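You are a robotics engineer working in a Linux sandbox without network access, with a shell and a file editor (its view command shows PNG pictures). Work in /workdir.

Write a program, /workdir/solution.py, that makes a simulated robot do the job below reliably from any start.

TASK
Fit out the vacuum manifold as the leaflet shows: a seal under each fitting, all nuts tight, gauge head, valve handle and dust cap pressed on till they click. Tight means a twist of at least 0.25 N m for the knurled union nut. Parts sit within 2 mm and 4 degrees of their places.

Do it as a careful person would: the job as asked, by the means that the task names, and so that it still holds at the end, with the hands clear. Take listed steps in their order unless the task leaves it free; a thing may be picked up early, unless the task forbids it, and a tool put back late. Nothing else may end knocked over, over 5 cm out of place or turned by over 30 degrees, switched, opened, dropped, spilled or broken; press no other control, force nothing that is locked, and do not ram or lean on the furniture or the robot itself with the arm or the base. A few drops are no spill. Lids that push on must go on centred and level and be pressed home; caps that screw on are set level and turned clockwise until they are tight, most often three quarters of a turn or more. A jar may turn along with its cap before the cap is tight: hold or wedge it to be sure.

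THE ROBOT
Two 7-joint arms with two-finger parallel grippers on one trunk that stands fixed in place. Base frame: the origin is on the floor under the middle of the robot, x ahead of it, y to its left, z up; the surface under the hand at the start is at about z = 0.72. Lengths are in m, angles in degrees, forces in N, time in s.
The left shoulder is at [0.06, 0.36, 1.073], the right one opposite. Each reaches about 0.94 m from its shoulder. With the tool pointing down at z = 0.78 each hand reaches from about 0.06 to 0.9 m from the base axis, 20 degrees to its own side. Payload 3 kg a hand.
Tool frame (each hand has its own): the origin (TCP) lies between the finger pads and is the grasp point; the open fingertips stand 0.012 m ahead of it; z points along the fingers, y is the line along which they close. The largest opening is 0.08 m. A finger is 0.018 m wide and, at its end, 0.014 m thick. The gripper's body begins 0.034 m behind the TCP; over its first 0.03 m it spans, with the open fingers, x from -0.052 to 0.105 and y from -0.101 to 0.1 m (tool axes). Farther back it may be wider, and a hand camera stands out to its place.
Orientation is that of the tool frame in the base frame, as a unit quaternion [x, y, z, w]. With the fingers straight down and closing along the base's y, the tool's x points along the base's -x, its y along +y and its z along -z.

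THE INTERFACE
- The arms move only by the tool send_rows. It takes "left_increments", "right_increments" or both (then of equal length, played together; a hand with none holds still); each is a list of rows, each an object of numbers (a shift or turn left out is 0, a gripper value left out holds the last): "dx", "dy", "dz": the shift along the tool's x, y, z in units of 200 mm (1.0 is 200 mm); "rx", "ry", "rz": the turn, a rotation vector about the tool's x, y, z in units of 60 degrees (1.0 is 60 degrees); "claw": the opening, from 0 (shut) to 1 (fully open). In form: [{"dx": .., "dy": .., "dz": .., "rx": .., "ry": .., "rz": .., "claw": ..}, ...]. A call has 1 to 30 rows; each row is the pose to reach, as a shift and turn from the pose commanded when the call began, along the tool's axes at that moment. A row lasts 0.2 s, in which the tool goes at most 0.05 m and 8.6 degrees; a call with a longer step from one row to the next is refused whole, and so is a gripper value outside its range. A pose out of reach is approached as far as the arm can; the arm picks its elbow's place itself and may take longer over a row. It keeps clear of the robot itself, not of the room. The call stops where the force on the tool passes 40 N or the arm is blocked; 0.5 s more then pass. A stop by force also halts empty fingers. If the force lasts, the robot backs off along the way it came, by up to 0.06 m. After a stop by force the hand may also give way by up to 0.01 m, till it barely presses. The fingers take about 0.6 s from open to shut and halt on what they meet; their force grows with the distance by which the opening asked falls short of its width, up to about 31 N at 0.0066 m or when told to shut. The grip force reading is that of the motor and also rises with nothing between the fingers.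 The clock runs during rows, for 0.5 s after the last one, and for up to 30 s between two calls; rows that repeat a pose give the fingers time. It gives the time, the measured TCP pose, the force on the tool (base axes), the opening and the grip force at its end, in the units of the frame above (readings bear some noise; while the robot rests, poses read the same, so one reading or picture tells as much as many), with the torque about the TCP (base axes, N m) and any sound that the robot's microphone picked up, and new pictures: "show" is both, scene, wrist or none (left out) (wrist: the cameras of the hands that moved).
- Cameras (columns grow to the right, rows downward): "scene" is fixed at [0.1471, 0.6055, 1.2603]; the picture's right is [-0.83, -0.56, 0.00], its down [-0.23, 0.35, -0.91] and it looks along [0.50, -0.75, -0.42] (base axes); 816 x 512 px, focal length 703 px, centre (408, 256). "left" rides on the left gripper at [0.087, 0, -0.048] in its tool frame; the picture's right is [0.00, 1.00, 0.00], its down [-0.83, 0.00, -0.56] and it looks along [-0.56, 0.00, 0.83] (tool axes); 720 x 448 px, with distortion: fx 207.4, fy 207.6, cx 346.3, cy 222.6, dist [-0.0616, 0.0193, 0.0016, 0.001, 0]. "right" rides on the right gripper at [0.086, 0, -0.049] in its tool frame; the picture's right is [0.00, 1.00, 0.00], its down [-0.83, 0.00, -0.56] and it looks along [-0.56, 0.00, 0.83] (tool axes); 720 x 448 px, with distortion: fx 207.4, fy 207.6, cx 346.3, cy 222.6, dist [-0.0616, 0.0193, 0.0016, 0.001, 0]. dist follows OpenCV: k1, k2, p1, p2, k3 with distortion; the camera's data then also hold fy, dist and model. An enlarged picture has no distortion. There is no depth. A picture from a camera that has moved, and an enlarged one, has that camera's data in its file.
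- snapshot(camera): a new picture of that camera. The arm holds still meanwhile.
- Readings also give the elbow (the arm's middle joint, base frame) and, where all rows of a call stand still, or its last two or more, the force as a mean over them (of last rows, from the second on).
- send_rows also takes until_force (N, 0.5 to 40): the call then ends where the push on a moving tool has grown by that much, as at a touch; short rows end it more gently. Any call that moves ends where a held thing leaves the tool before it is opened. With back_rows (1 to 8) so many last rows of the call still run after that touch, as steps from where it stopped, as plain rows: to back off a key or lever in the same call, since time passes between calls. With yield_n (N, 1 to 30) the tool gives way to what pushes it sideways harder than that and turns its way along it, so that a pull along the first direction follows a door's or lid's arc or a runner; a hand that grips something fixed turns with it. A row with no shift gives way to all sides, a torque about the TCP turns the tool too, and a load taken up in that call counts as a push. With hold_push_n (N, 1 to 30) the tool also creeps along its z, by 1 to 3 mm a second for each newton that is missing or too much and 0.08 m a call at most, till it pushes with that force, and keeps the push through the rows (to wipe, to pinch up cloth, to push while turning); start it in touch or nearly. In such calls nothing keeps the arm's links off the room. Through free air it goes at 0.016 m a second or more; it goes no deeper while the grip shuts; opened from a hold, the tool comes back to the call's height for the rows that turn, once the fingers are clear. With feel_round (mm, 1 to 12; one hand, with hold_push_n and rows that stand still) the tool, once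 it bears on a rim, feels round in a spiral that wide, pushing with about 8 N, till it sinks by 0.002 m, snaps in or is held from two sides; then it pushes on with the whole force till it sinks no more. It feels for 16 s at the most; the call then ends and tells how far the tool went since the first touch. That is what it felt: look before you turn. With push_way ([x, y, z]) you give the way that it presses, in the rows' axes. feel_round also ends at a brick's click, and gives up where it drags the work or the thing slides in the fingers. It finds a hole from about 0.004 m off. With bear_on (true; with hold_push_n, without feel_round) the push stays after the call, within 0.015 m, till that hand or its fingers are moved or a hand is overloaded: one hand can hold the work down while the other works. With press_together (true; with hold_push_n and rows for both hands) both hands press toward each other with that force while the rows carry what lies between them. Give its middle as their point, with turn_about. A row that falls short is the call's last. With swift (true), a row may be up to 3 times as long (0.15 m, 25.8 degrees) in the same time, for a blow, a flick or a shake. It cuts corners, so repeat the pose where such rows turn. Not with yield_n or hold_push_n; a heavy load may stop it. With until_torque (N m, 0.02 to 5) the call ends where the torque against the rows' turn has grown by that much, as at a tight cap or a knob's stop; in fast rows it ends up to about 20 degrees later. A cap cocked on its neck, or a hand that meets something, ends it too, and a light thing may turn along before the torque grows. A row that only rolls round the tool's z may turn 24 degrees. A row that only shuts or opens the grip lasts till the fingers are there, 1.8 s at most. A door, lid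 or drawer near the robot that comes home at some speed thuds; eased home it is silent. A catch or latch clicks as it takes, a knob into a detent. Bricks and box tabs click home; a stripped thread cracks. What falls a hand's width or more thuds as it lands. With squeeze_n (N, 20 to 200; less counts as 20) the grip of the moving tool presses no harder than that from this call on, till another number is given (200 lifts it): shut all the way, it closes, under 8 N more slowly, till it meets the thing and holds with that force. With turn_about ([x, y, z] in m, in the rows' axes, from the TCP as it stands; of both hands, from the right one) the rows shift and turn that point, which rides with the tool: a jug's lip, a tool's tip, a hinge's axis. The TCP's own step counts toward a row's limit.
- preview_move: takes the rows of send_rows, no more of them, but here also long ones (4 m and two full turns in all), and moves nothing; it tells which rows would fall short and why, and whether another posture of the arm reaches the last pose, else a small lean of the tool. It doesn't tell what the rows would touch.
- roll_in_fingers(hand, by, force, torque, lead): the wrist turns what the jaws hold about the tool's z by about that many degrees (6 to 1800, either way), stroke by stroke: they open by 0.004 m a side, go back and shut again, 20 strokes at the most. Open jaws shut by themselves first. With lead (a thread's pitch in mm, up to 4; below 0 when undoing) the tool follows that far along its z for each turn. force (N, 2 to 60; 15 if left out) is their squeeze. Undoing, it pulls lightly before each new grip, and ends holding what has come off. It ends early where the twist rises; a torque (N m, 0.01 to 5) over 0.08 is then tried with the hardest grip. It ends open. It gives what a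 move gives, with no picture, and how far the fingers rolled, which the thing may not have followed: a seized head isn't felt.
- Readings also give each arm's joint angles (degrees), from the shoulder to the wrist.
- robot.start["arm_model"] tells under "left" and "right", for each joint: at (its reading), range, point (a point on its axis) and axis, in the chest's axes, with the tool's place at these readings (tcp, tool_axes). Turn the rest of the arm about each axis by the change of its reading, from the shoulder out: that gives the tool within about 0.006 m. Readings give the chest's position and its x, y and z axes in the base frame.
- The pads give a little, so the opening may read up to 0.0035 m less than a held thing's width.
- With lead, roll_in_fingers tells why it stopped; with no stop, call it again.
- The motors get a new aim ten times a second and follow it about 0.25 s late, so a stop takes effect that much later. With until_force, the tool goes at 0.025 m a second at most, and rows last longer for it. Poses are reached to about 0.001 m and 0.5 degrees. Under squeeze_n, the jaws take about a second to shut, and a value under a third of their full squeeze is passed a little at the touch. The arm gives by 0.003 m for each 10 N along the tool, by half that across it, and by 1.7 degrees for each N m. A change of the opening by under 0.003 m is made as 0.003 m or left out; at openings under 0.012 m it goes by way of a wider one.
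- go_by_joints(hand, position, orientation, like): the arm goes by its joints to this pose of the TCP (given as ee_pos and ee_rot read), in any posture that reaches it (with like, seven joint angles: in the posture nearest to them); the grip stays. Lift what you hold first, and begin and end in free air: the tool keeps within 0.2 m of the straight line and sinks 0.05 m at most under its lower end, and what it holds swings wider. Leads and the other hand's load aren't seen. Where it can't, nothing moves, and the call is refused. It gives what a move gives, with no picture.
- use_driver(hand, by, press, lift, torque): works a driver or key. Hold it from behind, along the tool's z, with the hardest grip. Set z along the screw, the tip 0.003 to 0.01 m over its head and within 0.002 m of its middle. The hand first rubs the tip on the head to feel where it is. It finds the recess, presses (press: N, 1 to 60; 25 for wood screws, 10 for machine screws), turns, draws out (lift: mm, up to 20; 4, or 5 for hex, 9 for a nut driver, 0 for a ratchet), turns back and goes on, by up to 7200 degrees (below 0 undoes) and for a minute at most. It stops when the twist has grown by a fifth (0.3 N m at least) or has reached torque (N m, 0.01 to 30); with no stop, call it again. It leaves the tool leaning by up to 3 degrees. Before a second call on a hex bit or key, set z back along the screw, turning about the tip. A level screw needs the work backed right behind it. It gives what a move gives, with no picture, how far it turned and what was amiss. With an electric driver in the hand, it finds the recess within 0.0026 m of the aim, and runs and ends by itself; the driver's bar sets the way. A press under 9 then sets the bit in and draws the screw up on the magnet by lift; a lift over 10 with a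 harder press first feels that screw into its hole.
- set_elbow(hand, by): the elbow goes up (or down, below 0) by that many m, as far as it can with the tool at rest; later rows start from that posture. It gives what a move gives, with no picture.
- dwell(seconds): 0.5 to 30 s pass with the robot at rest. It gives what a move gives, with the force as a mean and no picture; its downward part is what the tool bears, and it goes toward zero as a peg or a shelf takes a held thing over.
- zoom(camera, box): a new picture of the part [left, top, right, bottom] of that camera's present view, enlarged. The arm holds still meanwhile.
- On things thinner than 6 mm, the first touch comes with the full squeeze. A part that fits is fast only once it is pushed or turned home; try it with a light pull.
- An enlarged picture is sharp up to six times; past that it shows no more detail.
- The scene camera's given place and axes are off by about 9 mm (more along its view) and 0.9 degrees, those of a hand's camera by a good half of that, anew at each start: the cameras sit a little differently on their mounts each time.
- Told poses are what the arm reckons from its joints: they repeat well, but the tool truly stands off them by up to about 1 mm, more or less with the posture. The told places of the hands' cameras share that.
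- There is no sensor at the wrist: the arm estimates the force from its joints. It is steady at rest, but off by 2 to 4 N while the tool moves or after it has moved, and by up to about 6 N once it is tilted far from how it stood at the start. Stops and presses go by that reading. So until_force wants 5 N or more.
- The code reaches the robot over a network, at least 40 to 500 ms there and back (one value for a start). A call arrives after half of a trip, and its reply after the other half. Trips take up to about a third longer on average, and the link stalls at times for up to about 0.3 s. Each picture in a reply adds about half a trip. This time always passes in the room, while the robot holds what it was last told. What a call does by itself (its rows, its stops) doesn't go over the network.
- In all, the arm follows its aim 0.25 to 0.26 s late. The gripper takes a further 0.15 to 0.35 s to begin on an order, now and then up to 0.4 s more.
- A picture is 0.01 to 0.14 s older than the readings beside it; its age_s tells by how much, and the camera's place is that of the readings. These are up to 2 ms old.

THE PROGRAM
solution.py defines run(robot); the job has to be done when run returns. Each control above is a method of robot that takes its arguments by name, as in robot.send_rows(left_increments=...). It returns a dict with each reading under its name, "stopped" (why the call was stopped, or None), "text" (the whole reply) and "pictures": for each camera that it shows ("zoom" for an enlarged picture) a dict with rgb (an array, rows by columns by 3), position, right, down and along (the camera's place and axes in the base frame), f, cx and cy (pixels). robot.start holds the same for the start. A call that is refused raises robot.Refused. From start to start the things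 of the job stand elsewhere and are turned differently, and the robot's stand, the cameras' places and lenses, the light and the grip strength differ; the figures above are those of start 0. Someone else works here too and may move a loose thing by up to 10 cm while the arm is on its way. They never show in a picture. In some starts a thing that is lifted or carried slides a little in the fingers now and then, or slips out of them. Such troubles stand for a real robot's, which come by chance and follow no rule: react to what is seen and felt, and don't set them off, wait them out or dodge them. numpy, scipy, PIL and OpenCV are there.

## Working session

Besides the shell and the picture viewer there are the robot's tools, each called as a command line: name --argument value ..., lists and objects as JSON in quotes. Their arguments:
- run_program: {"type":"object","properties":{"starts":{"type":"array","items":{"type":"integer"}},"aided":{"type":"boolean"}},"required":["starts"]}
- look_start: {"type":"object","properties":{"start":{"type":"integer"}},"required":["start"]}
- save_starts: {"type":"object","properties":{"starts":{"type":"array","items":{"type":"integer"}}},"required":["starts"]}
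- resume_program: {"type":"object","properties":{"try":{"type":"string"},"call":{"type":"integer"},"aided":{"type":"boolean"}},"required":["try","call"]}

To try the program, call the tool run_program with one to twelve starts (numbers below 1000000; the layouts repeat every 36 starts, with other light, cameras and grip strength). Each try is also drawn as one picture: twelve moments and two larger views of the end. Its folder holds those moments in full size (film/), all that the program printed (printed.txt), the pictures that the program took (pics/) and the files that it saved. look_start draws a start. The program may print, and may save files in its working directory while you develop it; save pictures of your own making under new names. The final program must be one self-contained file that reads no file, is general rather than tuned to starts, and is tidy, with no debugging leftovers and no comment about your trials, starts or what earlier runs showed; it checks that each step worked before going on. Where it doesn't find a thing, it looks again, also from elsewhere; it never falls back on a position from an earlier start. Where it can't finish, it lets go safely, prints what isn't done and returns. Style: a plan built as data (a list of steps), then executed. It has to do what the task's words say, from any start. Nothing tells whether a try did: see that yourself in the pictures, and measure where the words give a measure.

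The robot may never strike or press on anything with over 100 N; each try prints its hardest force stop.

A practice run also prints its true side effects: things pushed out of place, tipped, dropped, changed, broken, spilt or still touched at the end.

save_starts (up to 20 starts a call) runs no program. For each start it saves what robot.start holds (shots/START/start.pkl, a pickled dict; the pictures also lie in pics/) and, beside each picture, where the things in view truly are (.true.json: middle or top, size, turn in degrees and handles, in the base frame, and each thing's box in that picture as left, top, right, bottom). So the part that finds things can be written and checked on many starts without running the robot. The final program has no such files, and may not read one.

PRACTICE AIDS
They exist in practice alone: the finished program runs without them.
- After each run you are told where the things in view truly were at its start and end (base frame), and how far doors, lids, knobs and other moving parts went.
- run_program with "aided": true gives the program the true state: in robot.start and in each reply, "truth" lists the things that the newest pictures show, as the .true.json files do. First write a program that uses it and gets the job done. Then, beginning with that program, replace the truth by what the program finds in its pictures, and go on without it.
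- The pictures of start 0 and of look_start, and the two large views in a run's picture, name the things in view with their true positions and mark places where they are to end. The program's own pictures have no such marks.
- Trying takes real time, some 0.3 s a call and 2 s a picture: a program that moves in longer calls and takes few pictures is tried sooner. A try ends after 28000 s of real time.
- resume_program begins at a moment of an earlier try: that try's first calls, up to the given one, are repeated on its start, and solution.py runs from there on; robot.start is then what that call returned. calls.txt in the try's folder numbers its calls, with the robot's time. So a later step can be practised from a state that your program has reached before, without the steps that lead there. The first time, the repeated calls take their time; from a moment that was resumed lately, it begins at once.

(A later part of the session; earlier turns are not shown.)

```bash
cd /workdir; cat src/d_bench.py
```

```text
# ---------------------------------------------------------------- the bench

PITCH = 78 * MM
PORT_TOP = TABLE + 76 * MM
SPOT = 48 * MM


@dataclass(eq=False)
class Part:
    kind: Kind
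    fit: Fit = None      # where it is; None while it is lost or in a hand
    fast: bool = False   # screwed tight or clicked home
    turned: float = 0.0  # degrees, since it was set on
    detours: int = 0     # how often it was put down on the table


class Relief:
    """Heights over the bench, on a grid of millimetres."""

    ORIGIN = np.array([0.15, -0.95])
    SIZE = (1050, 1550)

    def __init__(self, heights=None, fits=()):
        self.heights = np.full(self.SIZE, TABLE, np.float32) if heights is None else heights.astype(np.float32)
        for fit in fits:
            points = fit.shape.surface(fit.base, fit.axis)
            np.maximum.at(self.heights, self.cells(points), points[:, 2].astype(np.float32))

    @classmethod
    def grid(cls, every=1):
        xs, ys = (cls.ORIGIN[k] + np.arange(0, cls.SIZE[k], every) * MM for k in (0, 1))
        return np.stack(np.broadcast_arrays(xs[:, None], ys, TABLE), axis=-1).astype(np.float32)

    def cells(self, points):
        return tuple(np.clip((points[..., k] - self.ORIGIN[k]) / MM + 0.5, 0, self.SIZE[k] - 1).astype(int) for k in (0, 1))

    def at(self, points):
        return self.heights[self.cells(points)]

    def gap(self, points):
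        """The least height of the points over the relief."""
        return float(np.min(points[:, 2] - self.at(points)))

    def widened(self, margin):
        size = 2 * round(margin / MM) + 1
        return Relief(cv2.dilate(self.heights, cv2.getStructuringElement(cv2.MORPH_ELLIPSE, (size, size))))

    def screen(self, points, eye):
        ray = unit(eye - points)
        steps = points[:, None] + ray[:, None] * np.linspace(4 * MM, 0.15, 60)[:, None]
        return np.any((self.at(steps) > steps[..., 2] + 2 * MM) & (steps[..., 2] < eye[2]), axis=1)


class Bench:
    """What stands where: the manifold, the leaflets, other people's things, and the parts of the job."""

    def __init__(self, ports, views):
        self.ports = ports
        self.along = unit(ports[0] - ports[-1])
        self.front = np.cross(UP, self.along)
        self.stacks = [[Part(PORT, Fit(PORT.shape, port, UP), True)] for port in ports]
        self.parts = [Part(kind) for kind in STOCK]
        self.fixed = self.manifold()
        self.strange = np.zeros(Relief.SIZE, bool)
        self.mistaken = []  # fits that a closer look did not bear out
        self.note_leaflets(views)

    def manifold(self):
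        offset = Relief.grid() - self.ports.mean(axis=0).astype(np.float32)
        along, front = np.abs(offset @ self.along) / MM, offset @ self.front / MM

        def tube(radius, length):
            return (33 + np.sqrt(np.maximum(radius ** 2 - front ** 2, 0))) * (np.abs(front) <= radius) * (along <= length)

        plate = 6.0 * (along <= 161) * (front <= 52) * (front >= -39)
        bolts = 11 * (np.abs(along - 150) <= 6) * ((np.abs(front - 42) <= 6) | (np.abs(front + 29) <= 6))
        saddles = 33 * (np.abs(along - 78) <= 10) * (np.abs(front) <= 28)
        return TABLE + np.max([plate, bolts, saddles, tube(20, 155), tube(24, 156) * (along >= 147)], axis=0) * MM

    def relief(self, without=(), strange=0.075, more=()):
        """The bench with the parts on it. Strange things are taken to be so high."""
        parts = [stack[0] for stack in self.stacks] + self.parts
        fits = [part.fit for part in parts if part.fit and part not in without]
        return Relief(np.maximum(self.fixed, TABLE + self.strange * strange), [*fits, *more])

    def missing(self):
        return [part for part in self.parts if not part.fit]

    def loose(self):
        return [part for part in self.parts if part.fit and not any(part in stack for stack in self.stacks)]

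    def fitted(self, kind, port):
        return next((part for part in self.stacks[port] if part.kind is kind), None)

    def seat(self, kind, port, fast=False):
        return Fit(kind.shape, self.ports[port] + (kind.seat - fast * kind.sinks) * MM * UP, UP)

    def pile(self, port):
        """A port with all that is on it, as one shape."""
        shape = PORT.shape
        for part in self.stacks[port][1:]:
            shape = shape.under(part.kind.shape, part.fit.base[2] - PORT_TOP)
        return Fit(shape, self.ports[port], UP)

    def note_leaflets(self, views):
        """A big white patch is a leaflet: a board that leans back from its near edge."""
        grid = Relief.grid(3)
        white, seen = np.zeros((2, *grid.shape[:2]))
        for view in views:
            above = view.logs(1.0) - view.camera.table
            mask = cv2.morphologyEx((above.min(axis=2) > 0.3).astype(np.uint8), cv2.MORPH_CLOSE, np.ones((7, 7), np.uint8))
            white += cv2.remap(mask, view.project(grid).astype(np.float32), None, cv2.INTER_NEAREST) * view.shows(grid)
            seen += view.shows(grid)
        behind = (grid - self.ports[0]) @ self.front < -0.05
        mask = cv2.morphologyEx(((white > 0.6 * seen) & behind).astype(np.uint8), cv2.MORPH_OPEN, np.ones((3, 3), np.uint8))
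        count, labels, stats, _ = cv2.connectedComponentsWithStats(cv2.dilate(mask, np.ones((5, 5), np.uint8)))
        for label in range(1, count):
            if stats[label, cv2.CC_STAT_AREA] * (3 * MM) ** 2 > 0.005:
                self.add_board(grid[(labels == label) & (mask > 0)].astype(float))

    def add_board(self, patch):
        hull = patch[ConvexHull(patch[:, :2]).vertices]
        runs = np.roll(hull, -1, axis=0) - hull
        backs = np.cross(UP, unit(runs))
        k = np.argmax(np.linalg.norm(runs, axis=1) * (backs @ self.front < -0.94))
        foot = patch[(patch - hull[k]) @ backs[k] < 0.02]
        reach = (foot - hull[k]) @ unit(runs[k])
        offset = Relief.grid() - hull[k].astype(np.float32)
        along, back = offset @ unit(runs[k]), offset @ backs[k] + 3 * MM
        inside = (along > reach.min() - 4 * MM) & (along < reach.max() + 4 * MM) & (back > 0) & (back < 0.2)
        self.fixed = np.maximum(self.fixed, TABLE + inside * np.minimum(2.1 * back + 3 * MM, 0.27))

    def note_strangers(self, views):
        """Mark what has crisp edges in the pictures, is no painted line, and is none of the known things or their shadows."""
        grid = Relief.grid(2)
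        odd, yellow, seen = np.zeros((3, *grid.shape[:2]))
        for view in views:
            crisp = (np.linalg.norm(view.grain, axis=2) > 0.7).astype(np.uint8)
            crisp = cv2.morphologyEx(crisp, cv2.MORPH_CLOSE, np.ones((13, 13), np.uint8))
            _, labels, stats, _ = cv2.connectedComponentsWithStats(1 - crisp, connectivity=4)
            filled = (labels == 0) | (stats[labels, cv2.CC_STAT_AREA] * view.pixel(view.on_level(view.size / 2, TABLE)) ** 2 < 0.008)
            red, _, blue = (view.logs(1.0) - view.camera.table).transpose(2, 0, 1)
            pixels, shown = view.project(grid).astype(np.float32), view.shows(grid)
            odd += cv2.remap(filled.astype(np.uint8), pixels, None, cv2.INTER_NEAREST) * shown
            yellow += cv2.remap((red - blue > 0.25).astype(np.uint8), pixels, None, cv2.INTER_NEAREST) * shown
            seen += shown
        paint = cv2.morphologyEx((yellow > 0.3 * seen).astype(np.uint8), cv2.MORPH_CLOSE, np.ones((31, 1), np.uint8))
        paint = cv2.dilate(cv2.morphologyEx(paint, cv2.MORPH_OPEN, np.ones((101, 1), np.uint8)), np.ones((7, 7), np.uint8))
        relief = self.relief(strange=0).widened(14 * MM)
        mask = (odd > 0.6 * seen) & (relief.heights[::2, ::2] < TABLE + MM) & (paint == 0)
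        for view in views:
            mask[mask] = ~(view.shows(grid[mask]) & relief.screen(grid[mask], view.eye))
        mask = cv2.morphologyEx(mask.astype(np.uint8), cv2.MORPH_OPEN, np.ones((6, 6), np.uint8))
        self.strange = cv2.resize(mask, Relief.SIZE[::-1], interpolation=cv2.INTER_NEAREST) > 0


def busy_spots(views, z, takes, wanted=None):
    """The middles of the squares on a level in which there are edges, each with the views that show it from nearest."""
    spots = {}
    for view in views:
        points = view.on_level(view.edges, z + 8 * MM)
        counts = view.weights if wanted is None else view.weights * wanted(view)
        squares, which = np.unique(np.floor(points[:, :2] / SPOT).astype(int), axis=0, return_inverse=True)
        for square, count in zip(squares, np.bincount(which.ravel(), counts)):
            middle = np.append((square + 0.5) * SPOT, z)
            if count * view.pixel(middle) > 12 * MM and view.shows(middle):
                whole = view.shows(middle, SPOT / view.pixel(middle))
                spots.setdefault(tuple(square), []).append((apart(view.eye, middle) - whole, middle, view))
    return [(middle, view) for shown in spots.values() for _, middle, view in sorted(shown, key=lambda s: s[0])[:takes]]


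def scan(spots, shape, axes, keep, taken=None):
    """The best distinct free places for a shape that rests on the spots' level with one of the axes: pairs of fit and view."""
    found = []
    for (middle, view), axis in itertools.product(spots, axes):
        step = max(2.6 * view.pixel(middle), 2 * MM)
        shifts = lattice((AHEAD, SPOT / 2 + MM, step), (LEFT, SPOT / 2 + MM, step))
        if taken:
            shifts = shifts[taken.at(middle + shifts) < middle[2] + 8 * MM]
        base = middle + UP * (shape.lift(axis) + shape.lowest) - shape.middle * axis * [1, 1, 0]
        blur = round(step / view.pixel(middle) / 1.3 * 2) / 2
        if len(shifts):
            found.append((best(view.sweep(Fit(variant, base, axis), shifts, blur) for variant in shape.variants(3)), view))
    chosen = []
    for fit, view in sorted(found, key=lambda pair: -pair[0].score * pair[0].share):
        twin = any(apart(fit.centre, other.centre) < 6 * MM and fit.axis @ other.axis > 0.95 for other, _ in chosen)
        if len(chosen) < keep and not twin:
            chosen.append((fit, view))
    return chosen


def find_ports(views):
    """The tops of the four ports, from the gauge's end, which is on the left of one who reads the labels."""
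    fits = [settle([view], fit, level(3 * MM)) for fit, view in scan(busy_spots(views, PORT_TOP, 1), PORT.shape, [UP], 20)]
    rows = []
    for first, last in itertools.permutations(fits, 2):
        if first.base[1] > last.base[1] and abs(apart(first.base, last.base) - 3 * PITCH) < 0.015:
            row = np.linspace(first.base, last.base, 4)
            scores = [max((fit.score for fit in fits if apart(fit.base, port) < 8 * MM), default=0) for port in row]
            rows.append((sum(scores), row))
    score, row = max(rows, key=lambda pair: pair[0], default=(0, None))
    return row if score > 0.9 else None


def calibrate(views, ports):
    """Find how the views' camera sits on its hand from where it shows the ports. Gives the ports' true places too."""
    def row(x):
        heading = np.degrees(np.arctan2(*(ports[0] - ports[-1])[1::-1])) + x[8]
        return ports.mean(axis=0) + [*x[6:8], 0] + np.outer([1.5, 0.5, -0.5, -1.5], PITCH * bearing(heading))

    def errors(x):
        misses = [x[:6] / [6 * MM, 6 * MM, 6 * MM, 0.5, 0.5, 0.5] / 2]
        for view, port, pixel, size in sightings:
            view.remount(x[:6])
            misses.append((view.project(row(x)[port]) - pixel) * size / (0.2 * MM))
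        return np.concatenate(misses)

    x = np.append(views[0].camera.mount, np.zeros(3))
    for reach, depth in ((22 * MM, 12 * MM), (4 * MM, 2 * MM)):
        sightings = []
        for view, (port, top) in itertools.product(views, enumerate(row(x))):
            view.remount(x[:6])
            if view.shows(top, 12 * MM / view.pixel(top)):
                fit = locate(view, Fit(PORT.shape, top, UP), facing(view, top, reach, depth))
                if fit.score > 0.3:
                    sightings.append((view, port, view.project(fit.base), view.pixel(top)))
        if len({view for view, *_ in sightings}) < 3:
            raise Trouble("too few pictures show the ports")
        x = least_squares(errors, x, loss="soft_l1", x_scale=[MM, MM, MM, 1, 1, 1, MM, MM, 1]).x
    if np.median(np.abs(errors(x))) > 3:
        raise Trouble("the pictures of the ports do not agree")
    views[0].camera.mount = x[:6]
    return row(x)


def identify(bench, views, upright):
    """Give each of the missing parts the best free place at which the pictures show a thing of its kind."""
    relief = bench.relief(strange=0)
    screens, known = [relief.screen], relief.widened(3 * MM)

    def unexplained(view):
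        rays = [view.on_level(view.edges, TABLE + height * MM) for height in range(0, 140, 6)]
        return ~np.any([known.at(ray) > ray[:, 2] + MM for ray in rays], axis=0)

    spots = busy_spots(views, TABLE, 2, unexplained)
    sightings = []
    for kind in dict.fromkeys(part.kind for part in bench.missing()):
        for fit, view in scan(spots, kind.shape, [UP] if upright else kind.resting_axes(), 10 + 2 * STOCK.count(kind), known):
            turns = [] if abs(fit.axis[2]) > 0.9 else [8 * UP]
            fit = locate(view, fit, level(3 * MM), turns, screens)
            if fit.score > 0.2 and fit.share > 0.3:
                fit = settle([other for other in views if other.shows(fit.centre)], fit, level(2 * MM), turns, screens, (2.0, 1.5, 1.5))
                doubts = sum(fit.shape.sections is wrong.shape.sections and apart(fit.centre, wrong.centre) < 5 * MM
                             and fit.axis @ wrong.axis > 0.9 for wrong in bench.mistaken)
                sightings.append((fit.score * kind.likeness(view.tint(fit, screens)) * 0.7 ** doubts, kind, fit))
    for score, kind, fit in sorted(sightings, key=lambda s: -s[0]):
        waiting = [part for part in bench.missing() if part.kind is kind]
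        free = all(apart(fit.centre, other.fit.centre) > 0.7 * (fit.shape.radius + other.fit.shape.radius) for other in bench.loose())
        if waiting and free and score > 0.27:
            waiting[0].fit = fit
```

```bash
cd /workdir; cat src/e_arm.py src/f_choice.py
```

```text
# ---------------------------------------------------------------- the arms

# Boxes round the hand in its own frame, in mm: x from and to, y from and to, z from and to.
PALM = [(-21, 21, -103, 103, -44, -34), (-27, 27, -103, 103, -75, -44)]
BODY = [(-32, 32, -103, 103, -105, -75), (-53, -25, -22, 22, -84, -44), (90, 103, -16, 16, -56, -49), (77, 110, -16, 16, -83, -56),
        (55, 80, -8, 8, -90, -66), (30, 55, -8, 8, -100, -78), (-43, 43, -43, 43, -250, -107), (-40, 40, -88, -43, -146, -110),
        (-12, 12, 43, 100, -126, -115)]
WRIST = lattice((AHEAD, 0.048, 0.012), (LEFT, 0.108, 0.012)) - 0.052 * UP
FLANGE_BACK, WRIST_ASIDE, STRETCH = 0.207, 0.088, 0.7194
FULL_OPENING = 0.08
HEADROOM = 15 * MM
FINEST_PIXEL = 0.22 * MM


def fingers(opening):
    half = opening / MM / 2
    return [(-9, 9, half, half + 14.5, -6, 12), (-9, 9, -half - 14.5, -half, -6, 12),
            (-10.5, 10.5, half, half + 27, -34, -6), (-10.5, 10.5, -half - 27, -half, -34, -6)]


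@functools.lru_cache(maxsize=64)
def hull(opening):
    """Points on those faces of the hand that can look down."""
    faces = []
    for boxes, step in ((fingers(opening), 3), (PALM + BODY, 7)):
        for box in boxes:
            xs, ys, zs = (np.linspace(low, high, int((high - low) / step) + 2) for low, high in zip(box[::2], box[1::2]))
            faces += [np.stack(np.meshgrid(*face), axis=-1).reshape(-1, 3) for face in ((xs, ys, zs[-1:]), (xs[[0, -1]], ys, zs))]
    return np.vstack(faces) * MM


@dataclass
class Pose:
    """A pose of the tool with a level closing line. With no yaw the camera looks ahead; a lean brings the camera down."""
    point: np.ndarray
    yaw: float = 0.0
    lean: float = 0.0

    def axes(self):
        ahead, cos, sin = bearing(self.yaw), np.cos(np.radians(self.lean)), np.sin(np.radians(self.lean))
        return np.column_stack([-cos * ahead - sin * UP, [-ahead[1], ahead[0], 0], sin * ahead - cos * UP])

    def shifted(self, shift):
        return Pose(self.point + shift, self.yaw, self.lean)

    def raised(self, height):
        return self.shifted(height * UP)

    def line_to(self, goal, step, turn):
        """The poses after this one on the way to the goal, at most a step and a turn apart."""
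        count = max(np.linalg.norm(goal.point - self.point) / step, np.hypot(goal.yaw - self.yaw, goal.lean - self.lean) / turn)
        return [Pose(self.point + t * (goal.point - self.point), self.yaw + t * (goal.yaw - self.yaw),
                     self.lean + t * (goal.lean - self.lean)) for t in np.linspace(0, 1, int(count) + 2)[1:]]


class Arm:
    """One arm with its gripper and camera. It keeps the pose that it aims at, its readings, and what it holds."""

    def __init__(self, robot, side):
        self.robot, self.side, self.sign = robot, side, 1 if side == "left" else -1
        self.shoulder = np.array(robot.start["chest position"]) + [0.06, 0.36 * self.sign, 0]
        self.home = Pose(np.array([0.36, 0.48 * self.sign, TABLE + 0.33]))
        self.camera, self.lens = Camera(), robot.start["pictures"][side]
        self.load = self.held = None  # the part in the fingers, and its fit in the tool's frame
        self.clicked = False
        self.pose = Pose(np.zeros(3))
        self.note(robot.start)
        self.take_stand()
        self.eye = (np.array(self.lens["position"]) - self.point) @ self.axes
        self.eye_axes = self.axes.T @ np.column_stack([self.lens[k] for k in ("right", "down", "along")])

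    def note(self, reply):
        self.point = np.array(reply[f"{self.side}_ee_pos"])
        self.axes = Rotation.from_quat(reply[f"{self.side}_ee_rot"]).as_matrix()
        self.force, self.torque = np.array(reply[f"{self.side}_force"]), np.array(reply[f"{self.side}_torque"])
        self.opening = reply[f"{self.side}_opening"]

    def take_stand(self):
        """Reckon the next rows from where the tool is read to be."""
        yaw = np.degrees(np.arctan2(-self.axes[0, 1], self.axes[1, 1]))
        lean = np.degrees(np.arctan2(-self.axes[2, 0], -self.axes[2, 2]))
        self.pose = Pose(self.point, self.pose.yaw + (yaw - self.pose.yaw + 180) % 360 - 180, lean)
        self.origin = self.point, self.axes

    # What the arm can do

    def wrist(self, pose):
        along = pose.axes[:, 2]
        flange = pose.point - FLANGE_BACK * along
        inward = self.shoulder - flange
        return flange + WRIST_ASIDE * unit(inward - (inward @ along) * along)

    def slack(self, pose):
        """How far the arm is from full stretch."""
        return STRETCH - float(np.linalg.norm(self.wrist(pose) - self.shoulder))

    def heading(self, point):
        return float(np.degrees(np.arctan2(*(point - self.shoulder)[1::-1])))

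    def twist(self, pose):
        """How far the last joint is from the middle of its range."""
        return abs(pose.yaw - self.heading(self.wrist(pose)) + 45 * self.sign)

    def within_reach(self, pose, slack):
        return pose.shifted(min(0.0, self.slack(pose) - slack) * bearing(self.heading(pose.point)))

    def points(self, pose, opening):
        """Points on the underside of hand and wrist."""
        wrist = self.wrist(pose)
        return np.vstack([pose.point + hull(round(opening, 3)) @ pose.axes.T, wrist + WRIST @ spin(self.heading(wrist) * UP).T])

    def reaches(self, *poses):
        """Whether the robot itself finds a way through the poses."""
        way = []
        for start, goal in zip((self.pose, *poses), poses):
            way += [self.within_reach(pose, 0.03) for pose in start.line_to(goal, 0.2, 60)[:-1]] + [goal]
        rows = self.rows(way)
        return "every row is in reach" in self.robot.preview_move(**{f"{self.side}_increments": rows})["text"]

    # Moving

    def rows(self, poses, opening=None):
        point, axes = self.origin
        rows, last = [], np.zeros(3)
        for pose in poses:
            turn = Rotation.from_matrix(axes.T @ pose.axes).as_rotvec(degrees=True)
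            last = min((turn, turn - 360 * unit(turn + 1e-12)), key=lambda way: np.linalg.norm(way - last))
            row = dict(zip(("dx", "dy", "dz", "rx", "ry", "rz"), map(float, [*(pose.point - point) @ axes / 0.2, *last / 60])))
            rows.append(row if opening is None else {**row, "claw": min(1.0, opening / FULL_OPENING)})
        return rows

    def send(self, poses, opening=None, **options):
        """Play the poses as rows. Tells whether they ran to their end."""
        for first in range(0, len(poses), 30):
            chunk = poses[first:first + 30]
            reply = self.robot.send_rows(**{f"{self.side}_increments": self.rows(chunk, opening)}, **options)
            self.note(reply)
            self.clicked |= "snap" in str(reply.get("heard"))
            if reply["stopped"]:
                self.pose = min(chunk, key=lambda pose: np.linalg.norm(pose.point - self.point) + np.linalg.norm(pose.axes - self.axes))
                self.take_stand()
            else:
                self.pose, self.origin = chunk[-1], (chunk[-1].point, chunk[-1].axes)
            if self.load and self.opening < 0.4 * self.load.kind.width * MM:
                part, self.load = self.load, None
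                raise Lost(f"the {part.kind.name} slipped out of the {self.side} hand", self.point)
            if reply["stopped"]:
                return False
        return True

    def follow(self, poses, opening=None):
        """Go through free air."""
        step, rows = 0.03 if self.load else 0.045, [self.pose]
        for pose in poses:
            rows += rows[-1].line_to(pose, step, 8)
        if not self.send(rows[1:], opening):
            raise Trouble(f"the {self.side} arm was stopped on its way")
        if np.linalg.norm(self.point - self.pose.point) > 8 * MM:
            self.take_stand()

    def aim(self, pose, within=0.5 * MM):
        """Go a short way and make up for what the arm falls short."""
        for _ in range(3):
            if np.linalg.norm(self.point - pose.point) < within and np.linalg.norm(self.axes - pose.axes) < 0.012:
                return
            self.take_stand()
            self.follow([pose])
        if np.linalg.norm(self.point - pose.point) > 3 * MM:
            raise Trouble(f"the {self.side} arm does not get to its place")

    def feel(self, pose, force, step=5 * MM):
        """Go slowly toward a pose. Tells whether the tool touched something."""
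        return not self.send(self.pose.line_to(pose, step, 2), until_force=force)

    def travel(self, goal, relief, opening=None):
        """Go up, across and down to the goal, no higher than the relief calls for."""
        width = max(self.opening, opening or 0)
        poses = [self.within_reach(pose, 3 * MM) for pose in (self.pose, *self.pose.line_to(goal, 0.01, 2.6))]
        lifts = []
        for pose in poses:
            points = self.points(pose, width)
            if self.load:
                fit = self.held.carried(pose.point, pose.axes)
                points = np.vstack([points, fit.shape.surface(fit.base, fit.axis)[::7]])
            lifts.append(max(0.0, HEADROOM - relief.gap(points)))
        poses = [pose.raised(lift) for pose, lift in zip(poses, maximum_filter1d(lifts, 9))]
        if lifts[0] > 0:
            self.follow([poses[0]])
        self.follow([*poses[3:-1:3], poses[-1], poses[-1], goal], opening)

    def grip(self):
        self.send([self.pose], 0.0)

    def release(self, opening):
        self.load = None
        self.send([self.pose], opening)

    # Looking

    def screen(self):
        """Tells which points the fingers and the palm hide, as they stand now."""
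        boxes = np.array(fingers(self.opening) + PALM) * MM
        lows, highs, point, axes = boxes[:, None, ::2] - MM, boxes[:, None, 1::2] + MM, self.point, self.axes

        def hides(points, eye):
            start, run = (eye - point) @ axes, (points - eye) @ axes + 1e-12
            ends = (lows - start) / run, (highs - start) / run
            return np.any(np.minimum(*ends).max(axis=2) < np.minimum(np.maximum(*ends).min(axis=2), 1), axis=0)
        return hides

    def look(self, point, span):
        """An enlarged picture round a point that shows about so much from top to bottom."""
        local = ((point - self.point) @ self.axes - self.eye) @ self.eye_axes
        flat = local[:2] / max(local[2], 0.02)
        middle = flat * (1 + self.lens["dist"][0] * min(flat @ flat, 2)) * self.lens["f"] + [self.lens["cx"], self.lens["cy"]]
        size = np.array(self.lens["rgb"].shape[1::-1])
        half = size / 2 * np.clip(self.lens["f"] * span / np.linalg.norm(local) / size[1], 1 / 6, 0.6)
        middle = np.clip(middle, half, size - half)
        reply = self.robot.zoom(camera=self.side, box=[int(round(edge)) for edge in (*(middle - half), *(middle + half))])
        picture = reply["pictures"]["zoom"]
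        return View(picture, self.camera, [self.screen()], min(1.0, np.linalg.norm(local) / picture["f"] / FINEST_PIXEL))


@dataclass
class Wrench:
    """A hand that stands open round a nut, with the run of poses through which it can turn it."""
    arm: Arm
    run: list
    opening: float

    @property
    def pace(self):
        return 1 if self.run[0].lean else 3

    def take_hold(self):
        back = [pose for pose in self.run if pose.yaw > self.arm.pose.yaw - 3][::-self.pace]
        self.arm.follow(back[:1])
        self.arm.send(back[1:])
        self.arm.follow(self.run[:1])
        self.arm.grip()

    def let_go(self, twist):
        """Open the fingers. Gives how much of the twist was the nut's."""
        self.arm.release(self.opening)
        return twist - self.arm.torque[2]

    def stroke(self):
        """Turn through the run. Tells whether the nut felt firm, and how far the hand turned."""
        self.take_hold()
        stopped = not self.arm.send(self.run[::self.pace], until_torque=0.6)
        return self.let_go(self.arm.torque[2]) > TIGHT or stopped, self.run[0].yaw - self.arm.pose.yaw

    def strain(self):
        """Turn on in small steps. Gives the most twist that the nut took."""
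        self.take_hold()
        twists = []
        for pose in self.run[0].line_to(self.run[3], 1, 3.1):
            self.arm.follow([pose])
            twists.append(self.arm.torque[2])
            if twists[-1] - min(twists[0], 0) > 2 * TIGHT:
                break
        return self.let_go(max(twists))


# ---------------------------------------------------------------- choosing poses

YAWS = np.arange(-240.0, 241, 10)
LEANS = (0, 5, 10, -10, 20, -20, 28, -28, 36, -36, -44)
PAD_SPOTS = [np.array([x, 0, z]) * MM for z in (3, 6, 9) for x in (0, 3, -3, 6, -6)]
DETOUR_COST = 1.5


@dataclass
class Choice:
    cost: float
    arm: Arm
    pose: Pose
    opening: float
    held: Fit = None
    rest: Fit = None    # how the part comes to rest, if it is put down on the table
    short: float = 0.0  # how far over its seat the part is let go


def cheapest(choices):
    return min(filter(None, choices), key=lambda choice: choice.cost, default=None)


def upright_lean(held):
    """The lean of the tool at which a held part stands upright."""
    return float(np.degrees(np.arctan2(-held.axis[0], -held.axis[2])))


class Room:
    """The room for a hand at some things of its own: it may come close to those, and keeps a margin from the others."""

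    GRADES = ((1.5 * MM, 3 * MM, 1.5), (4 * MM, 5 * MM, 0.4), (9 * MM, 5 * MM, 0.0))  # margin, play of each finger, cost

    def __init__(self, others, own=(), whim=0.0):
        close = cv2.morphologyEx(Relief(fits=own).widened(MM).heights, cv2.MORPH_CLOSE, np.ones((9, 9), np.uint8))
        wide = [(others.widened(margin).heights, margin) for margin, _, _ in self.GRADES]
        self.reliefs = [Relief(np.maximum(close, heights + (heights > TABLE + MM) * margin / 2)) for heights, margin in wide]
        self.whim, self.dice = whim, np.random.default_rng(round(1000 * whim))

    def strain(self, arm, pose):
        """What a pose costs for being awkward."""
        slack, twist = arm.slack(pose), arm.twist(pose)
        if slack < 2 * MM or twist > 150:
            return np.inf
        return (abs(pose.lean) / 25 + abs(pose.yaw) / 600 + 0.4 * (twist / 150) ** 4 + 0.6 * max(0.0, 1 - slack / 0.02)
                + self.whim * self.dice.random())

    def grade(self, arm, pose, width):
        """What a pose costs for being cramped, and the opening that there is room for."""
        found = np.inf, None
        for relief, (_, play, cost) in zip(self.reliefs, self.GRADES):
            if relief.gap(arm.points(pose, width + 2 * play)) < 1.5 * MM:
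                break
            found = cost, width + 2 * play
        return found

    def pose_for(self, arm, held, centre, lean, width, yaws=YAWS, track=()):
        """The best pose with this lean that has a held part's centre at a point, and that can go on along a track of shifts."""
        poses = [Pose(centre - Pose(centre, yaw, lean).axes @ held.centre, yaw, lean) for yaw in yaws]
        found = None
        for strain, pose in sorted(((self.strain(arm, pose), pose) for pose in poses), key=lambda pair: pair[0]):
            if strain >= (found.cost if found else np.inf):
                break
            cost, opening = self.grade(arm, pose, width)
            for shift in track:
                if cost < np.inf:
                    cost = max(cost, self.grade(arm, pose.shifted(shift), width)[0], self.strain(arm, pose.shifted(shift)) - strain)
            if cost < np.inf:
                found = cheapest([found, Choice(strain + cost, arm, pose, opening, held)])
        return found

    def seating(self, arm, kind, held, seat, spare=2 * MM, **options):
        """The best pose that has a held part on its seat, or from which it slides there, but for a last bit to spare."""
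        lean = upright_lean(held)
        for short in sorted({0, kind.slides * MM}):
            found = abs(lean) < 37 and self.pose_for(arm, held, seat.centre + (short + spare) * UP, lean, kind.width * MM, **options)
            if found:
                return replace(found, cost=found.cost + 0.6 * bool(short), pose=found.pose.raised(-spare), short=short)
        return None

    def setting_down(self, arm, kind, held, spot, may_lie):
        """The best pose that stands a held part on a spot of the table or, if the wrist cannot, lays it there."""
        choices = []
        for tilt in (0, kind.lying, -kind.lying) if may_lie else (0,):
            wanted = (upright_lean(held) + tilt + 180) % 360 - 180
            lean = float(np.clip(wanted, -44, 30))
            axis = Pose(spot, 0, lean).axes @ held.axis
            centre = spot + (kind.shape.lift(axis) + kind.shape.middle * axis[2] + 2 * MM) * UP
            found = abs(lean - wanted) < 17 and self.pose_for(arm, held, centre, lean, kind.width * MM)
            if found:
                axis = unit(Pose(spot, found.pose.yaw, wanted).axes @ held.axis) if tilt else UP
                rest = Fit(kind.shape, spot + kind.shape.lift(axis) * UP - kind.shape.middle * axis * [1, 1, 0], axis)
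                cost = found.cost + DETOUR_COST * (1 + 2 * bool(tilt)) + abs(lean - wanted) / 10
                choices.append(replace(found, cost=cost, pose=found.pose.raised(-2 * MM), rest=rest))
        return cheapest(choices)


def grips(part):
    """The ways to hold a part, the plainest first: a cost, the part in the tool's frame, the lean and the yaws that give it."""
    axis, groups = np.sign(part.fit.axis[2]) * UP, [YAWS]
    if abs(part.fit.axis[2]) < 0.985:
        axis = part.fit.axis
        heading = np.degrees(np.arctan2(axis[1], axis[0]))
        groups = [heading + np.array([-360, 0, 360]), heading + np.array([-180, 180])]
    found = []
    for yaws, lean, (rank, hold), spot in itertools.product(groups, LEANS, enumerate(part.kind.holds), PAD_SPOTS):
        along = axis @ Pose(spot, yaws[0], lean).axes
        cost = 0.1 * rank + 12 * (spot[0] / 0.03) ** 2 + 25 * (spot[2] - 3 * MM)
        found.append((cost, Fit(part.kind.shape, spot - hold * MM * along, along), lean, yaws))
    return sorted(found, key=lambda grip: grip[0] + abs(grip[2]) / 25)


def carries(arms, part, room, endings):
    """Ways to take a part and get rid of it again, the best first. Each ending gives a choice for an arm and a grip, or None."""
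    found = []
    for cost, held, lean, yaws in grips(part):
        if len(found) > 4 and cost + abs(lean) / 25 > found[0][0]:
            break
        for arm in arms:
            take = room.pose_for(arm, held, part.fit.centre, lean, part.kind.width * MM, yaws)
            give = take and cheapest(ending(arm, held) for ending in endings)
            if give:
                found.append((cost + take.cost + give.cost, take, give))
                found.sort(key=lambda way: way[0])
    return found


def sweeps(arms, room, nut, top):
    """The runs of poses in which a hand can turn a nut clockwise with its palm over the fitting's top, the best first."""
    found = []
    for arm, lean in itertools.product(arms, LEANS[:8]):
        slant = np.radians(abs(lean))
        tips = max(nut.base[2] + 14 * MM, top + (6 * np.tan(slant) - 46 / np.cos(slant)) * MM)
        middle = np.array([*nut.base[:2], tips])
        poses = [Pose(middle - 12 * MM * Pose(middle, yaw, lean).axes[:, 2], yaw, lean) for yaw in np.arange(240.0, -241, -6)]
        free = [arm.slack(pose) > 4 * MM and arm.twist(pose) < 135 and room.grade(arm, pose, NUT.width * MM)[0] < 1 for pose in poses]
        for usable, group in itertools.groupby(zip(free, poses), key=lambda pair: pair[0]):
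            run = [pose for _, pose in group]
            if usable and len(run) > 6:
                found.append((abs(lean) / 10 + 40 / len(run) + room.whim * room.dice.random(), arm, run))
    return [(arm, run) for _, arm, run in sorted(found, key=lambda way: way[0])]


def tracks(arms, relief, seal):
    """Free straight tracks along the table that end where a hand can well take the seal, the shortest first."""
    room, floor, found = Room(relief), relief.widened(19 * MM), []
    plain = [(held, lean) for cost, held, lean, _ in grips(seal) if held.centre[2] > 8 * MM and abs(lean) <= 20]
    for way in bearing(np.arange(0, 360, 7.5)):
        track = np.arange(1, 41)[:, None] * 0.01 * way
        heights = floor.at(seal.fit.base + track)
        free = (heights < TABLE + 7 * MM) & (heights <= np.minimum.accumulate(np.append(floor.at(seal.fit.base), heights))[1:])
        for count in range(3, int(np.cumprod(free).sum()) + 1, 3):
            end = seal.fit.centre + track[count - 1]
            takes = (room.pose_for(arm, held, end, lean, SEAL.width * MM, YAWS[::2]) for held, lean in plain for arm in arms)
            if heights[count - 1] < TABLE + MM and any(take and take.cost < 1.5 for take in takes):
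                found.append(track[:count])
                break
    return sorted(found, key=len)
```

```bash
cd /workdir; sed -n 1,270p src/g_job.py
```

```text
# ---------------------------------------------------------------- the job

TILES = [np.array([x, y, TABLE]) for y, xs in ((-0.5, (0.45, 0.65, 0.87)), (-0.19, (0.87, 0.65, 0.45)), (0.12, (0.45, 0.65, 0.87)))
         for x in xs]
TALLEST = 55 * MM  # of the loose parts
TIGHT = 0.33       # N m; what the task asks, and a margin
RUN_DOWN = 800     # degrees that a nut turns at least before it can be tight
LABELS = ("GAUGE", "VENT", "PUMP", "SPARE")


class Job:
    def __init__(self, robot):
        self.arms = self.right, self.left = Arm(robot, "right"), Arm(robot, "left")
        self.bench = self.table = None
        self.suspect = None  # where a part was last lost
        self.whim = 0.0      # grows with each failure of a step, so that it is tried another way

    # Getting about

    def overhead(self):
        """What to keep above on the way: all that is known, and any loose part that may have been put elsewhere."""
        known = self.bench.relief().widened(HEADROOM).heights if self.bench else np.full(Relief.SIZE, TABLE + 0.2)
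        return Relief(np.maximum(known, TABLE + TALLEST))

    def park(self, arm):
        if np.linalg.norm(arm.pose.point - arm.home.point) > 0.02:
            arm.travel(arm.home, self.overhead())

    def approach(self, arm, pose, opening=None):
        self.park(self.left if arm is self.right else self.right)
        arm.travel(pose, self.overhead(), opening)

    def bring(self, arm, pose, opening=None):
        self.approach(arm, pose, opening)
        if np.linalg.norm(arm.point - pose.point) > 15 * MM:
            raise Trouble(f"the {arm.side} arm falls short")

    def bring_over(self, arm, point, height, turn):
        """Bring a hand's camera to where it sees a point well."""
        yaw = turn + (arm.heading(point) if turn % 180 else 0)
        pose = arm.within_reach(Pose(point + height * UP - 0.025 * bearing(yaw), yaw), 0.02)
        self.approach(arm, pose.raised(max(0.0, HEADROOM - self.overhead().gap(arm.points(pose, FULL_OPENING)))), FULL_OPENING)

    def overlook(self, spots, turn=0, height=0.33):
        """Pictures of the table round the spots, from high up."""
        views = []
        for spot in spots:
            arm = self.left if spot[1] > 0.05 else self.right
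            self.bring_over(arm, spot, height, -turn * arm.sign)
            views.append(arm.look(spot, height + 0.07))
        return views

    # Finding things

    def survey(self):
        """Find the manifold, learn how the cameras sit, and find the parts."""
        views = self.overlook([tile + self.whim * np.array([-0.1, 0.1, 0]) for tile in TILES])
        for arm in self.arms:
            arm.camera.table = np.median([view.logs(1.0)[::4, ::4] for view in views if view.camera is arm.camera], axis=(0, 1, 2))
        ports = find_ports([view for view in views if view.camera is self.right.camera])
        if ports is None:
            raise Trouble("the manifold is not to be seen")
        self.bench = Bench(ports, views)
        for arm, pair in ((self.left, ports[:2]), (self.right, ports[1:3])):
            close = []
            for height, turn in ((0.17, 1), (0.09, -70), (0.09, 1), (0.09, 70)):
                self.bring_over(arm, pair.mean(axis=0), height, turn)
                close.append(arm.look(pair.mean(axis=0), 0.13))
            ports = calibrate(close, ports)
        for view in views:
            view.remount(view.camera.mount)
        self.bench = Bench(ports, views)
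        self.recognise(views)
        self.bench.note_strangers(views)
        self.table = Delaunay([point[:2] for point in (*ports, *(part.fit.base for part in self.bench.loose()))])

    def recognise(self, views):
        for upright in (True, True, False):
            if self.bench.missing():
                identify(self.bench, views, upright)

    def search(self):
        """Look for what is missing: round the place where it was lost, then all over, each from two sides."""
        near = [] if self.suspect is None else [self.suspect]
        for port, stack in enumerate(self.bench.stacks):
            if near and not stack[-1].fast and apart(stack[0].fit.base, self.suspect) < 0.06:
                self.bring_over(self.right, stack[-1].fit.base, stack[-1].fit.shape.height + 0.05, 0)
                self.confirm(self.right, port)
        for spots, turn in ((near, 0), (near, 180), (TILES, 0), (TILES, 180)):
            if spots and self.bench.missing():
                views = self.overlook(spots, turn)
                self.recheck(views)
                self.recognise(views)
        if self.bench.missing():
            self.bench.mistaken.clear()
        self.suspect = None

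    def recheck(self, views):
        """Forget the places of loose parts that the pictures no longer show there. Gives those places."""
        left = []
        for part in self.bench.loose():
            showing = [view for view in views if view.shows(part.fit.centre, 30)]
            screens = showing and [self.bench.relief([part], strange=0).screen]
            fits = [locate(view, part.fit, level(4 * MM), screens=screens) for view in showing]
            if fits and max(fit.share for fit in fits) > 0.6 and best(fits).score < 0.75 * part.kind.sure:
                left.append(part.fit.base)
                part.fit = None
        return left

    def glance(self, part):
        """Look from above at a part and those round it, and find any that have been moved. Tells whether the part is there."""
        views = self.overlook([np.array([*part.fit.base[:2], TABLE])], height=0.24)
        left = self.recheck(views)
        if left:
            self.recognise(views)
            self.suspect = np.array([*left[0][:2], TABLE])
            self.search()
        return bool(part.fit)

    def inspect(self, arm, part):
        """Look closely at a loose part."""
        shape, old = part.kind.shape, part.fit
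        view = arm.look(old.centre, max(2 * shape.radius, shape.height) + 30 * MM)
        screens = [self.bench.relief([part], strange=0).screen]
        fit = locate(view, old, level(10 * MM), [] if abs(old.axis[2]) > 0.985 else [8 * UP], screens)
        free = locate(view, fit, [*level(2 * MM), 3 * MM * UP], 4 * np.array(across(fit.axis)), screens)
        fit = free if free.score > 1.25 * fit.score else fit
        if fit.score < part.kind.sure or part.kind.likeness(view.tint(fit, screens)) < 0.2:
            self.bench.mistaken.append(old)
            part.fit = None
            raise Lost(f"the {part.kind.name} is not where it was", old.centre)
        part.fit = fit

    def measure_load(self, arm):
        """See how the held part sits in the fingers."""
        shape, (x, y, z) = arm.held.shape, arm.axes.T
        guess = arm.held.carried(arm.point, arm.axes)
        view = arm.look(guess.centre, np.hypot(2 * shape.radius, shape.height) + 12 * MM)
        fit = locate(view, guess, [4 * MM * x, 0.7 * MM * y, 4 * MM * z], [2.5 * y])
        for turn in (0, -12, 12, -24, 24):
            if fit.score < 1.3 * arm.load.kind.sure:
                fit = best([fit, locate(view, guess.turned(spin(turn * y) @ guess.axis), [12 * MM * x, MM * y, 12 * MM * z], [4 * y])])
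        if fit.score < 0.85 * arm.load.kind.sure:
            raise Trouble(f"the {arm.load.kind.name} is not to be made out in the fingers")
        arm.held = fit.within(arm.point, arm.axes)
        return fit

    def confirm(self, arm, port):
        """See that the topmost part on a port sits where it should. If not, it counts as loose or lost."""
        stack = self.bench.stacks[port]
        part = stack.pop()
        seat = part.fit
        view = arm.look(seat.centre, np.hypot(2 * seat.shape.radius, seat.shape.height) + 20 * MM)
        screens = [self.bench.pile(port).screen, self.bench.relief([*stack, part], strange=0).screen]
        fit = locate(view, seat, [*level(1.5 * MM), 5 * MM * UP], [2.5 * AHEAD, 2.5 * LEFT], screens)
        if fit.score < part.kind.sure:
            part.fit, part.fast = None, False
            raise Lost(f"the {part.kind.name} is not on port {LABELS[port]}", seat.base)
        if apart(fit.centre, seat.centre) > 4 * MM or abs(fit.centre[2] - seat.centre[2]) > 2.5 * MM or angle_between(fit.axis, UP) > 4:
            part.fit, part.fast = fit, False
            raise Trouble(f"the {part.kind.name} sits askew on port {LABELS[port]}")
        stack.append(part)

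    # Carrying things

    def room_at(self, part, strange=0.075, more=()):
        own = [part] + [other for stack in self.bench.stacks for other in stack if apart(other.fit.base, part.fit.base) < 0.02]
        return Room(self.bench.relief(own, strange, more), [other.fit for other in own], self.whim)

    def room_on(self, port, coming, leaving=()):
        stack = self.bench.stacks[port]
        return Room(self.bench.relief([*stack, *leaving]), [part.fit for part in stack] + coming, self.whim)

    def free_spot(self, near, leaving=()):
        """A spot of the table in easy reach of both hands, with room round it."""
        grid = Relief.grid(5).astype(float)
        taken = self.bench.relief(leaving).heights[::5, ::5] > TABLE + MM
        room = cv2.distanceTransform((~taken).astype(np.uint8), cv2.DIST_L2, 5) * 5 * MM
        strain = sum(np.maximum(np.abs(apart(grid, arm.shoulder) - 0.58) - 0.17, 0) for arm in self.arms)
        cramp = np.maximum(0.14 - (grid - self.bench.ports[0]) @ self.bench.front, 0)
        worth = np.minimum(room, 0.08) - strain - cramp - 0.05 * apart(grid, near) - (self.table.find_simplex(grid[..., :2]) < 0)
        return grid[np.unravel_index(worth.argmax(), worth.shape)]

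    def aside(self, part):
        """An ending that puts a part down on a free spot. It is the dearer the more often that was done."""
        spot, room = self.free_spot(part.fit.base, [part]), Room(self.bench.relief([part]), whim=self.whim)

        def ending(arm, held):
            give = room.setting_down(arm, part.kind, held, spot, part.fit.axis[2] < 0.7)
            return give and replace(give, cost=give.cost + 2 * DETOUR_COST * part.detours)
        return ending

    def cost_of_taking(self, part, room):
        ways = carries(self.arms, part, room, [lambda arm, held: Choice(0, arm, None, 0)])
        return ways[0][0] if ways else np.inf

    def plan_carry(self, part, endings):
        """How to take a part and how to be rid of it. None if no hand gets at it."""
        for strange in (0.075, 0.02):
            for _, take, give in carries(self.arms, part, self.room_at(part, strange), endings)[:12]:
                self.park(self.left if take.arm is self.right else self.right)
                if take.arm.reaches(take.pose.raised(0.1), take.pose, give.pose):
                    return take, give
        return None

    def pick(self, part, take):
        arm, planned = take.arm, part.fit
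        top = planned.shape.surface(planned.base, planned.axis)[:, 2].max()
        hover = top + 12 * MM - arm.points(take.pose, take.opening)[:, 2].min()
        self.bring(arm, take.pose.raised(hover), take.opening)
        self.inspect(arm, part)
        if np.linalg.norm(part.fit.centre - planned.centre) > 4 * MM or angle_between(part.fit.axis, planned.axis) > 10:
            raise Trouble(f"the {part.kind.name} lies otherwise than it seemed")
        pose = take.pose.shifted(part.fit.centre - planned.centre)
        arm.aim(pose.raised(hover), 2 * MM)
        arm.take_stand()
        arm.feel(pose, 10)
        if arm.point[2] > pose.point[2] + 2.5 * MM:
            raise Trouble(f"something is in the way of the {part.kind.name}")
        arm.aim(pose, 0.8 * MM)
        arm.grip()
        arm.held, part.fit = part.fit.within(arm.point, arm.axes), None
        if not -6 < arm.opening / MM - part.kind.width < 4:
            arm.release(take.opening)
            raise Lost(f"the fingers did not close on the {part.kind.name}", pose.point)
        arm.held = Fit(arm.held.shape, arm.held.base - arm.held.centre[1] * LEFT, unit(arm.held.axis * [1, 0, 1]))
        arm.load = part
        arm.follow([pose.raised(8 * MM)])

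    def set_down(self, give):
        arm, part = give.arm, give.arm.load
        self.bring(arm, give.pose.raised(25 * MM))
        arm.feel(give.pose.raised(-6 * MM), 7, 2 * MM)
        arm.release(give.opening)
        part.fit, part.detours = give.rest, part.detours + 1
        arm.follow([arm.pose.raised(20 * MM)])

    def line_up(self, arm, give, room, pile, rise, screen):
        """Look at the held part and at the pile that it goes on, and give the pose that has its base so high over the pile's."""
        kind, hover = arm.load.kind, arm.pose.point[2] - give.pose.point[2]
        for _ in range(3):
            held = self.measure_load(arm)
            view = arm.look(pile.base + max(0.0, pile.shape.height - 22 * MM) * UP, pile.shape.height + 40 * MM)
            seen = locate(view, pile, level(3 * MM), screens=[held.screen, screen])
            if seen.score < 0.18:
                raise Lost(f"what the {kind.name} goes on is not as it was left", pile.base)
            seat = Fit(kind.shape, seen.base + rise * UP, UP)
            before, give = give, (room.seating(arm, kind, arm.held, seat, 4 * MM, yaws=[give.pose.yaw])
                                  or room.seating(arm, kind, arm.held, seat, 4 * MM))
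            if not give:
                raise Trouble(f"the {kind.name} has shifted too far in the fingers")
            if abs(give.pose.lean - before.pose.lean) + abs(give.pose.yaw - before.pose.yaw) < 5:
                break
            self.bring(arm, give.pose.raised(hover))
        return give

    def lower(self, arm, give, room, under, pile, rise):
        """Lower the held part onto a pile of parts, till its base is so high over the pile's."""
        shape, screen = arm.held.shape, self.bench.relief(under, strange=0).screen
        hover = pile.shape.height - rise + 12 * MM
        self.bring(arm, give.pose.raised(hover))
        for _ in range(4):
            give = self.line_up(arm, give, room, pile, rise, screen)
            engaged = shape.meets(pile.shape) - rise - give.short
            arm.follow([give.pose.raised(hover - 5 * MM)])
            arm.take_stand()
            if not arm.feel(give.pose.raised(engaged + 2.5 * MM), 9):
                arm.aim(give.pose.raised(engaged + 2.5 * MM))
```

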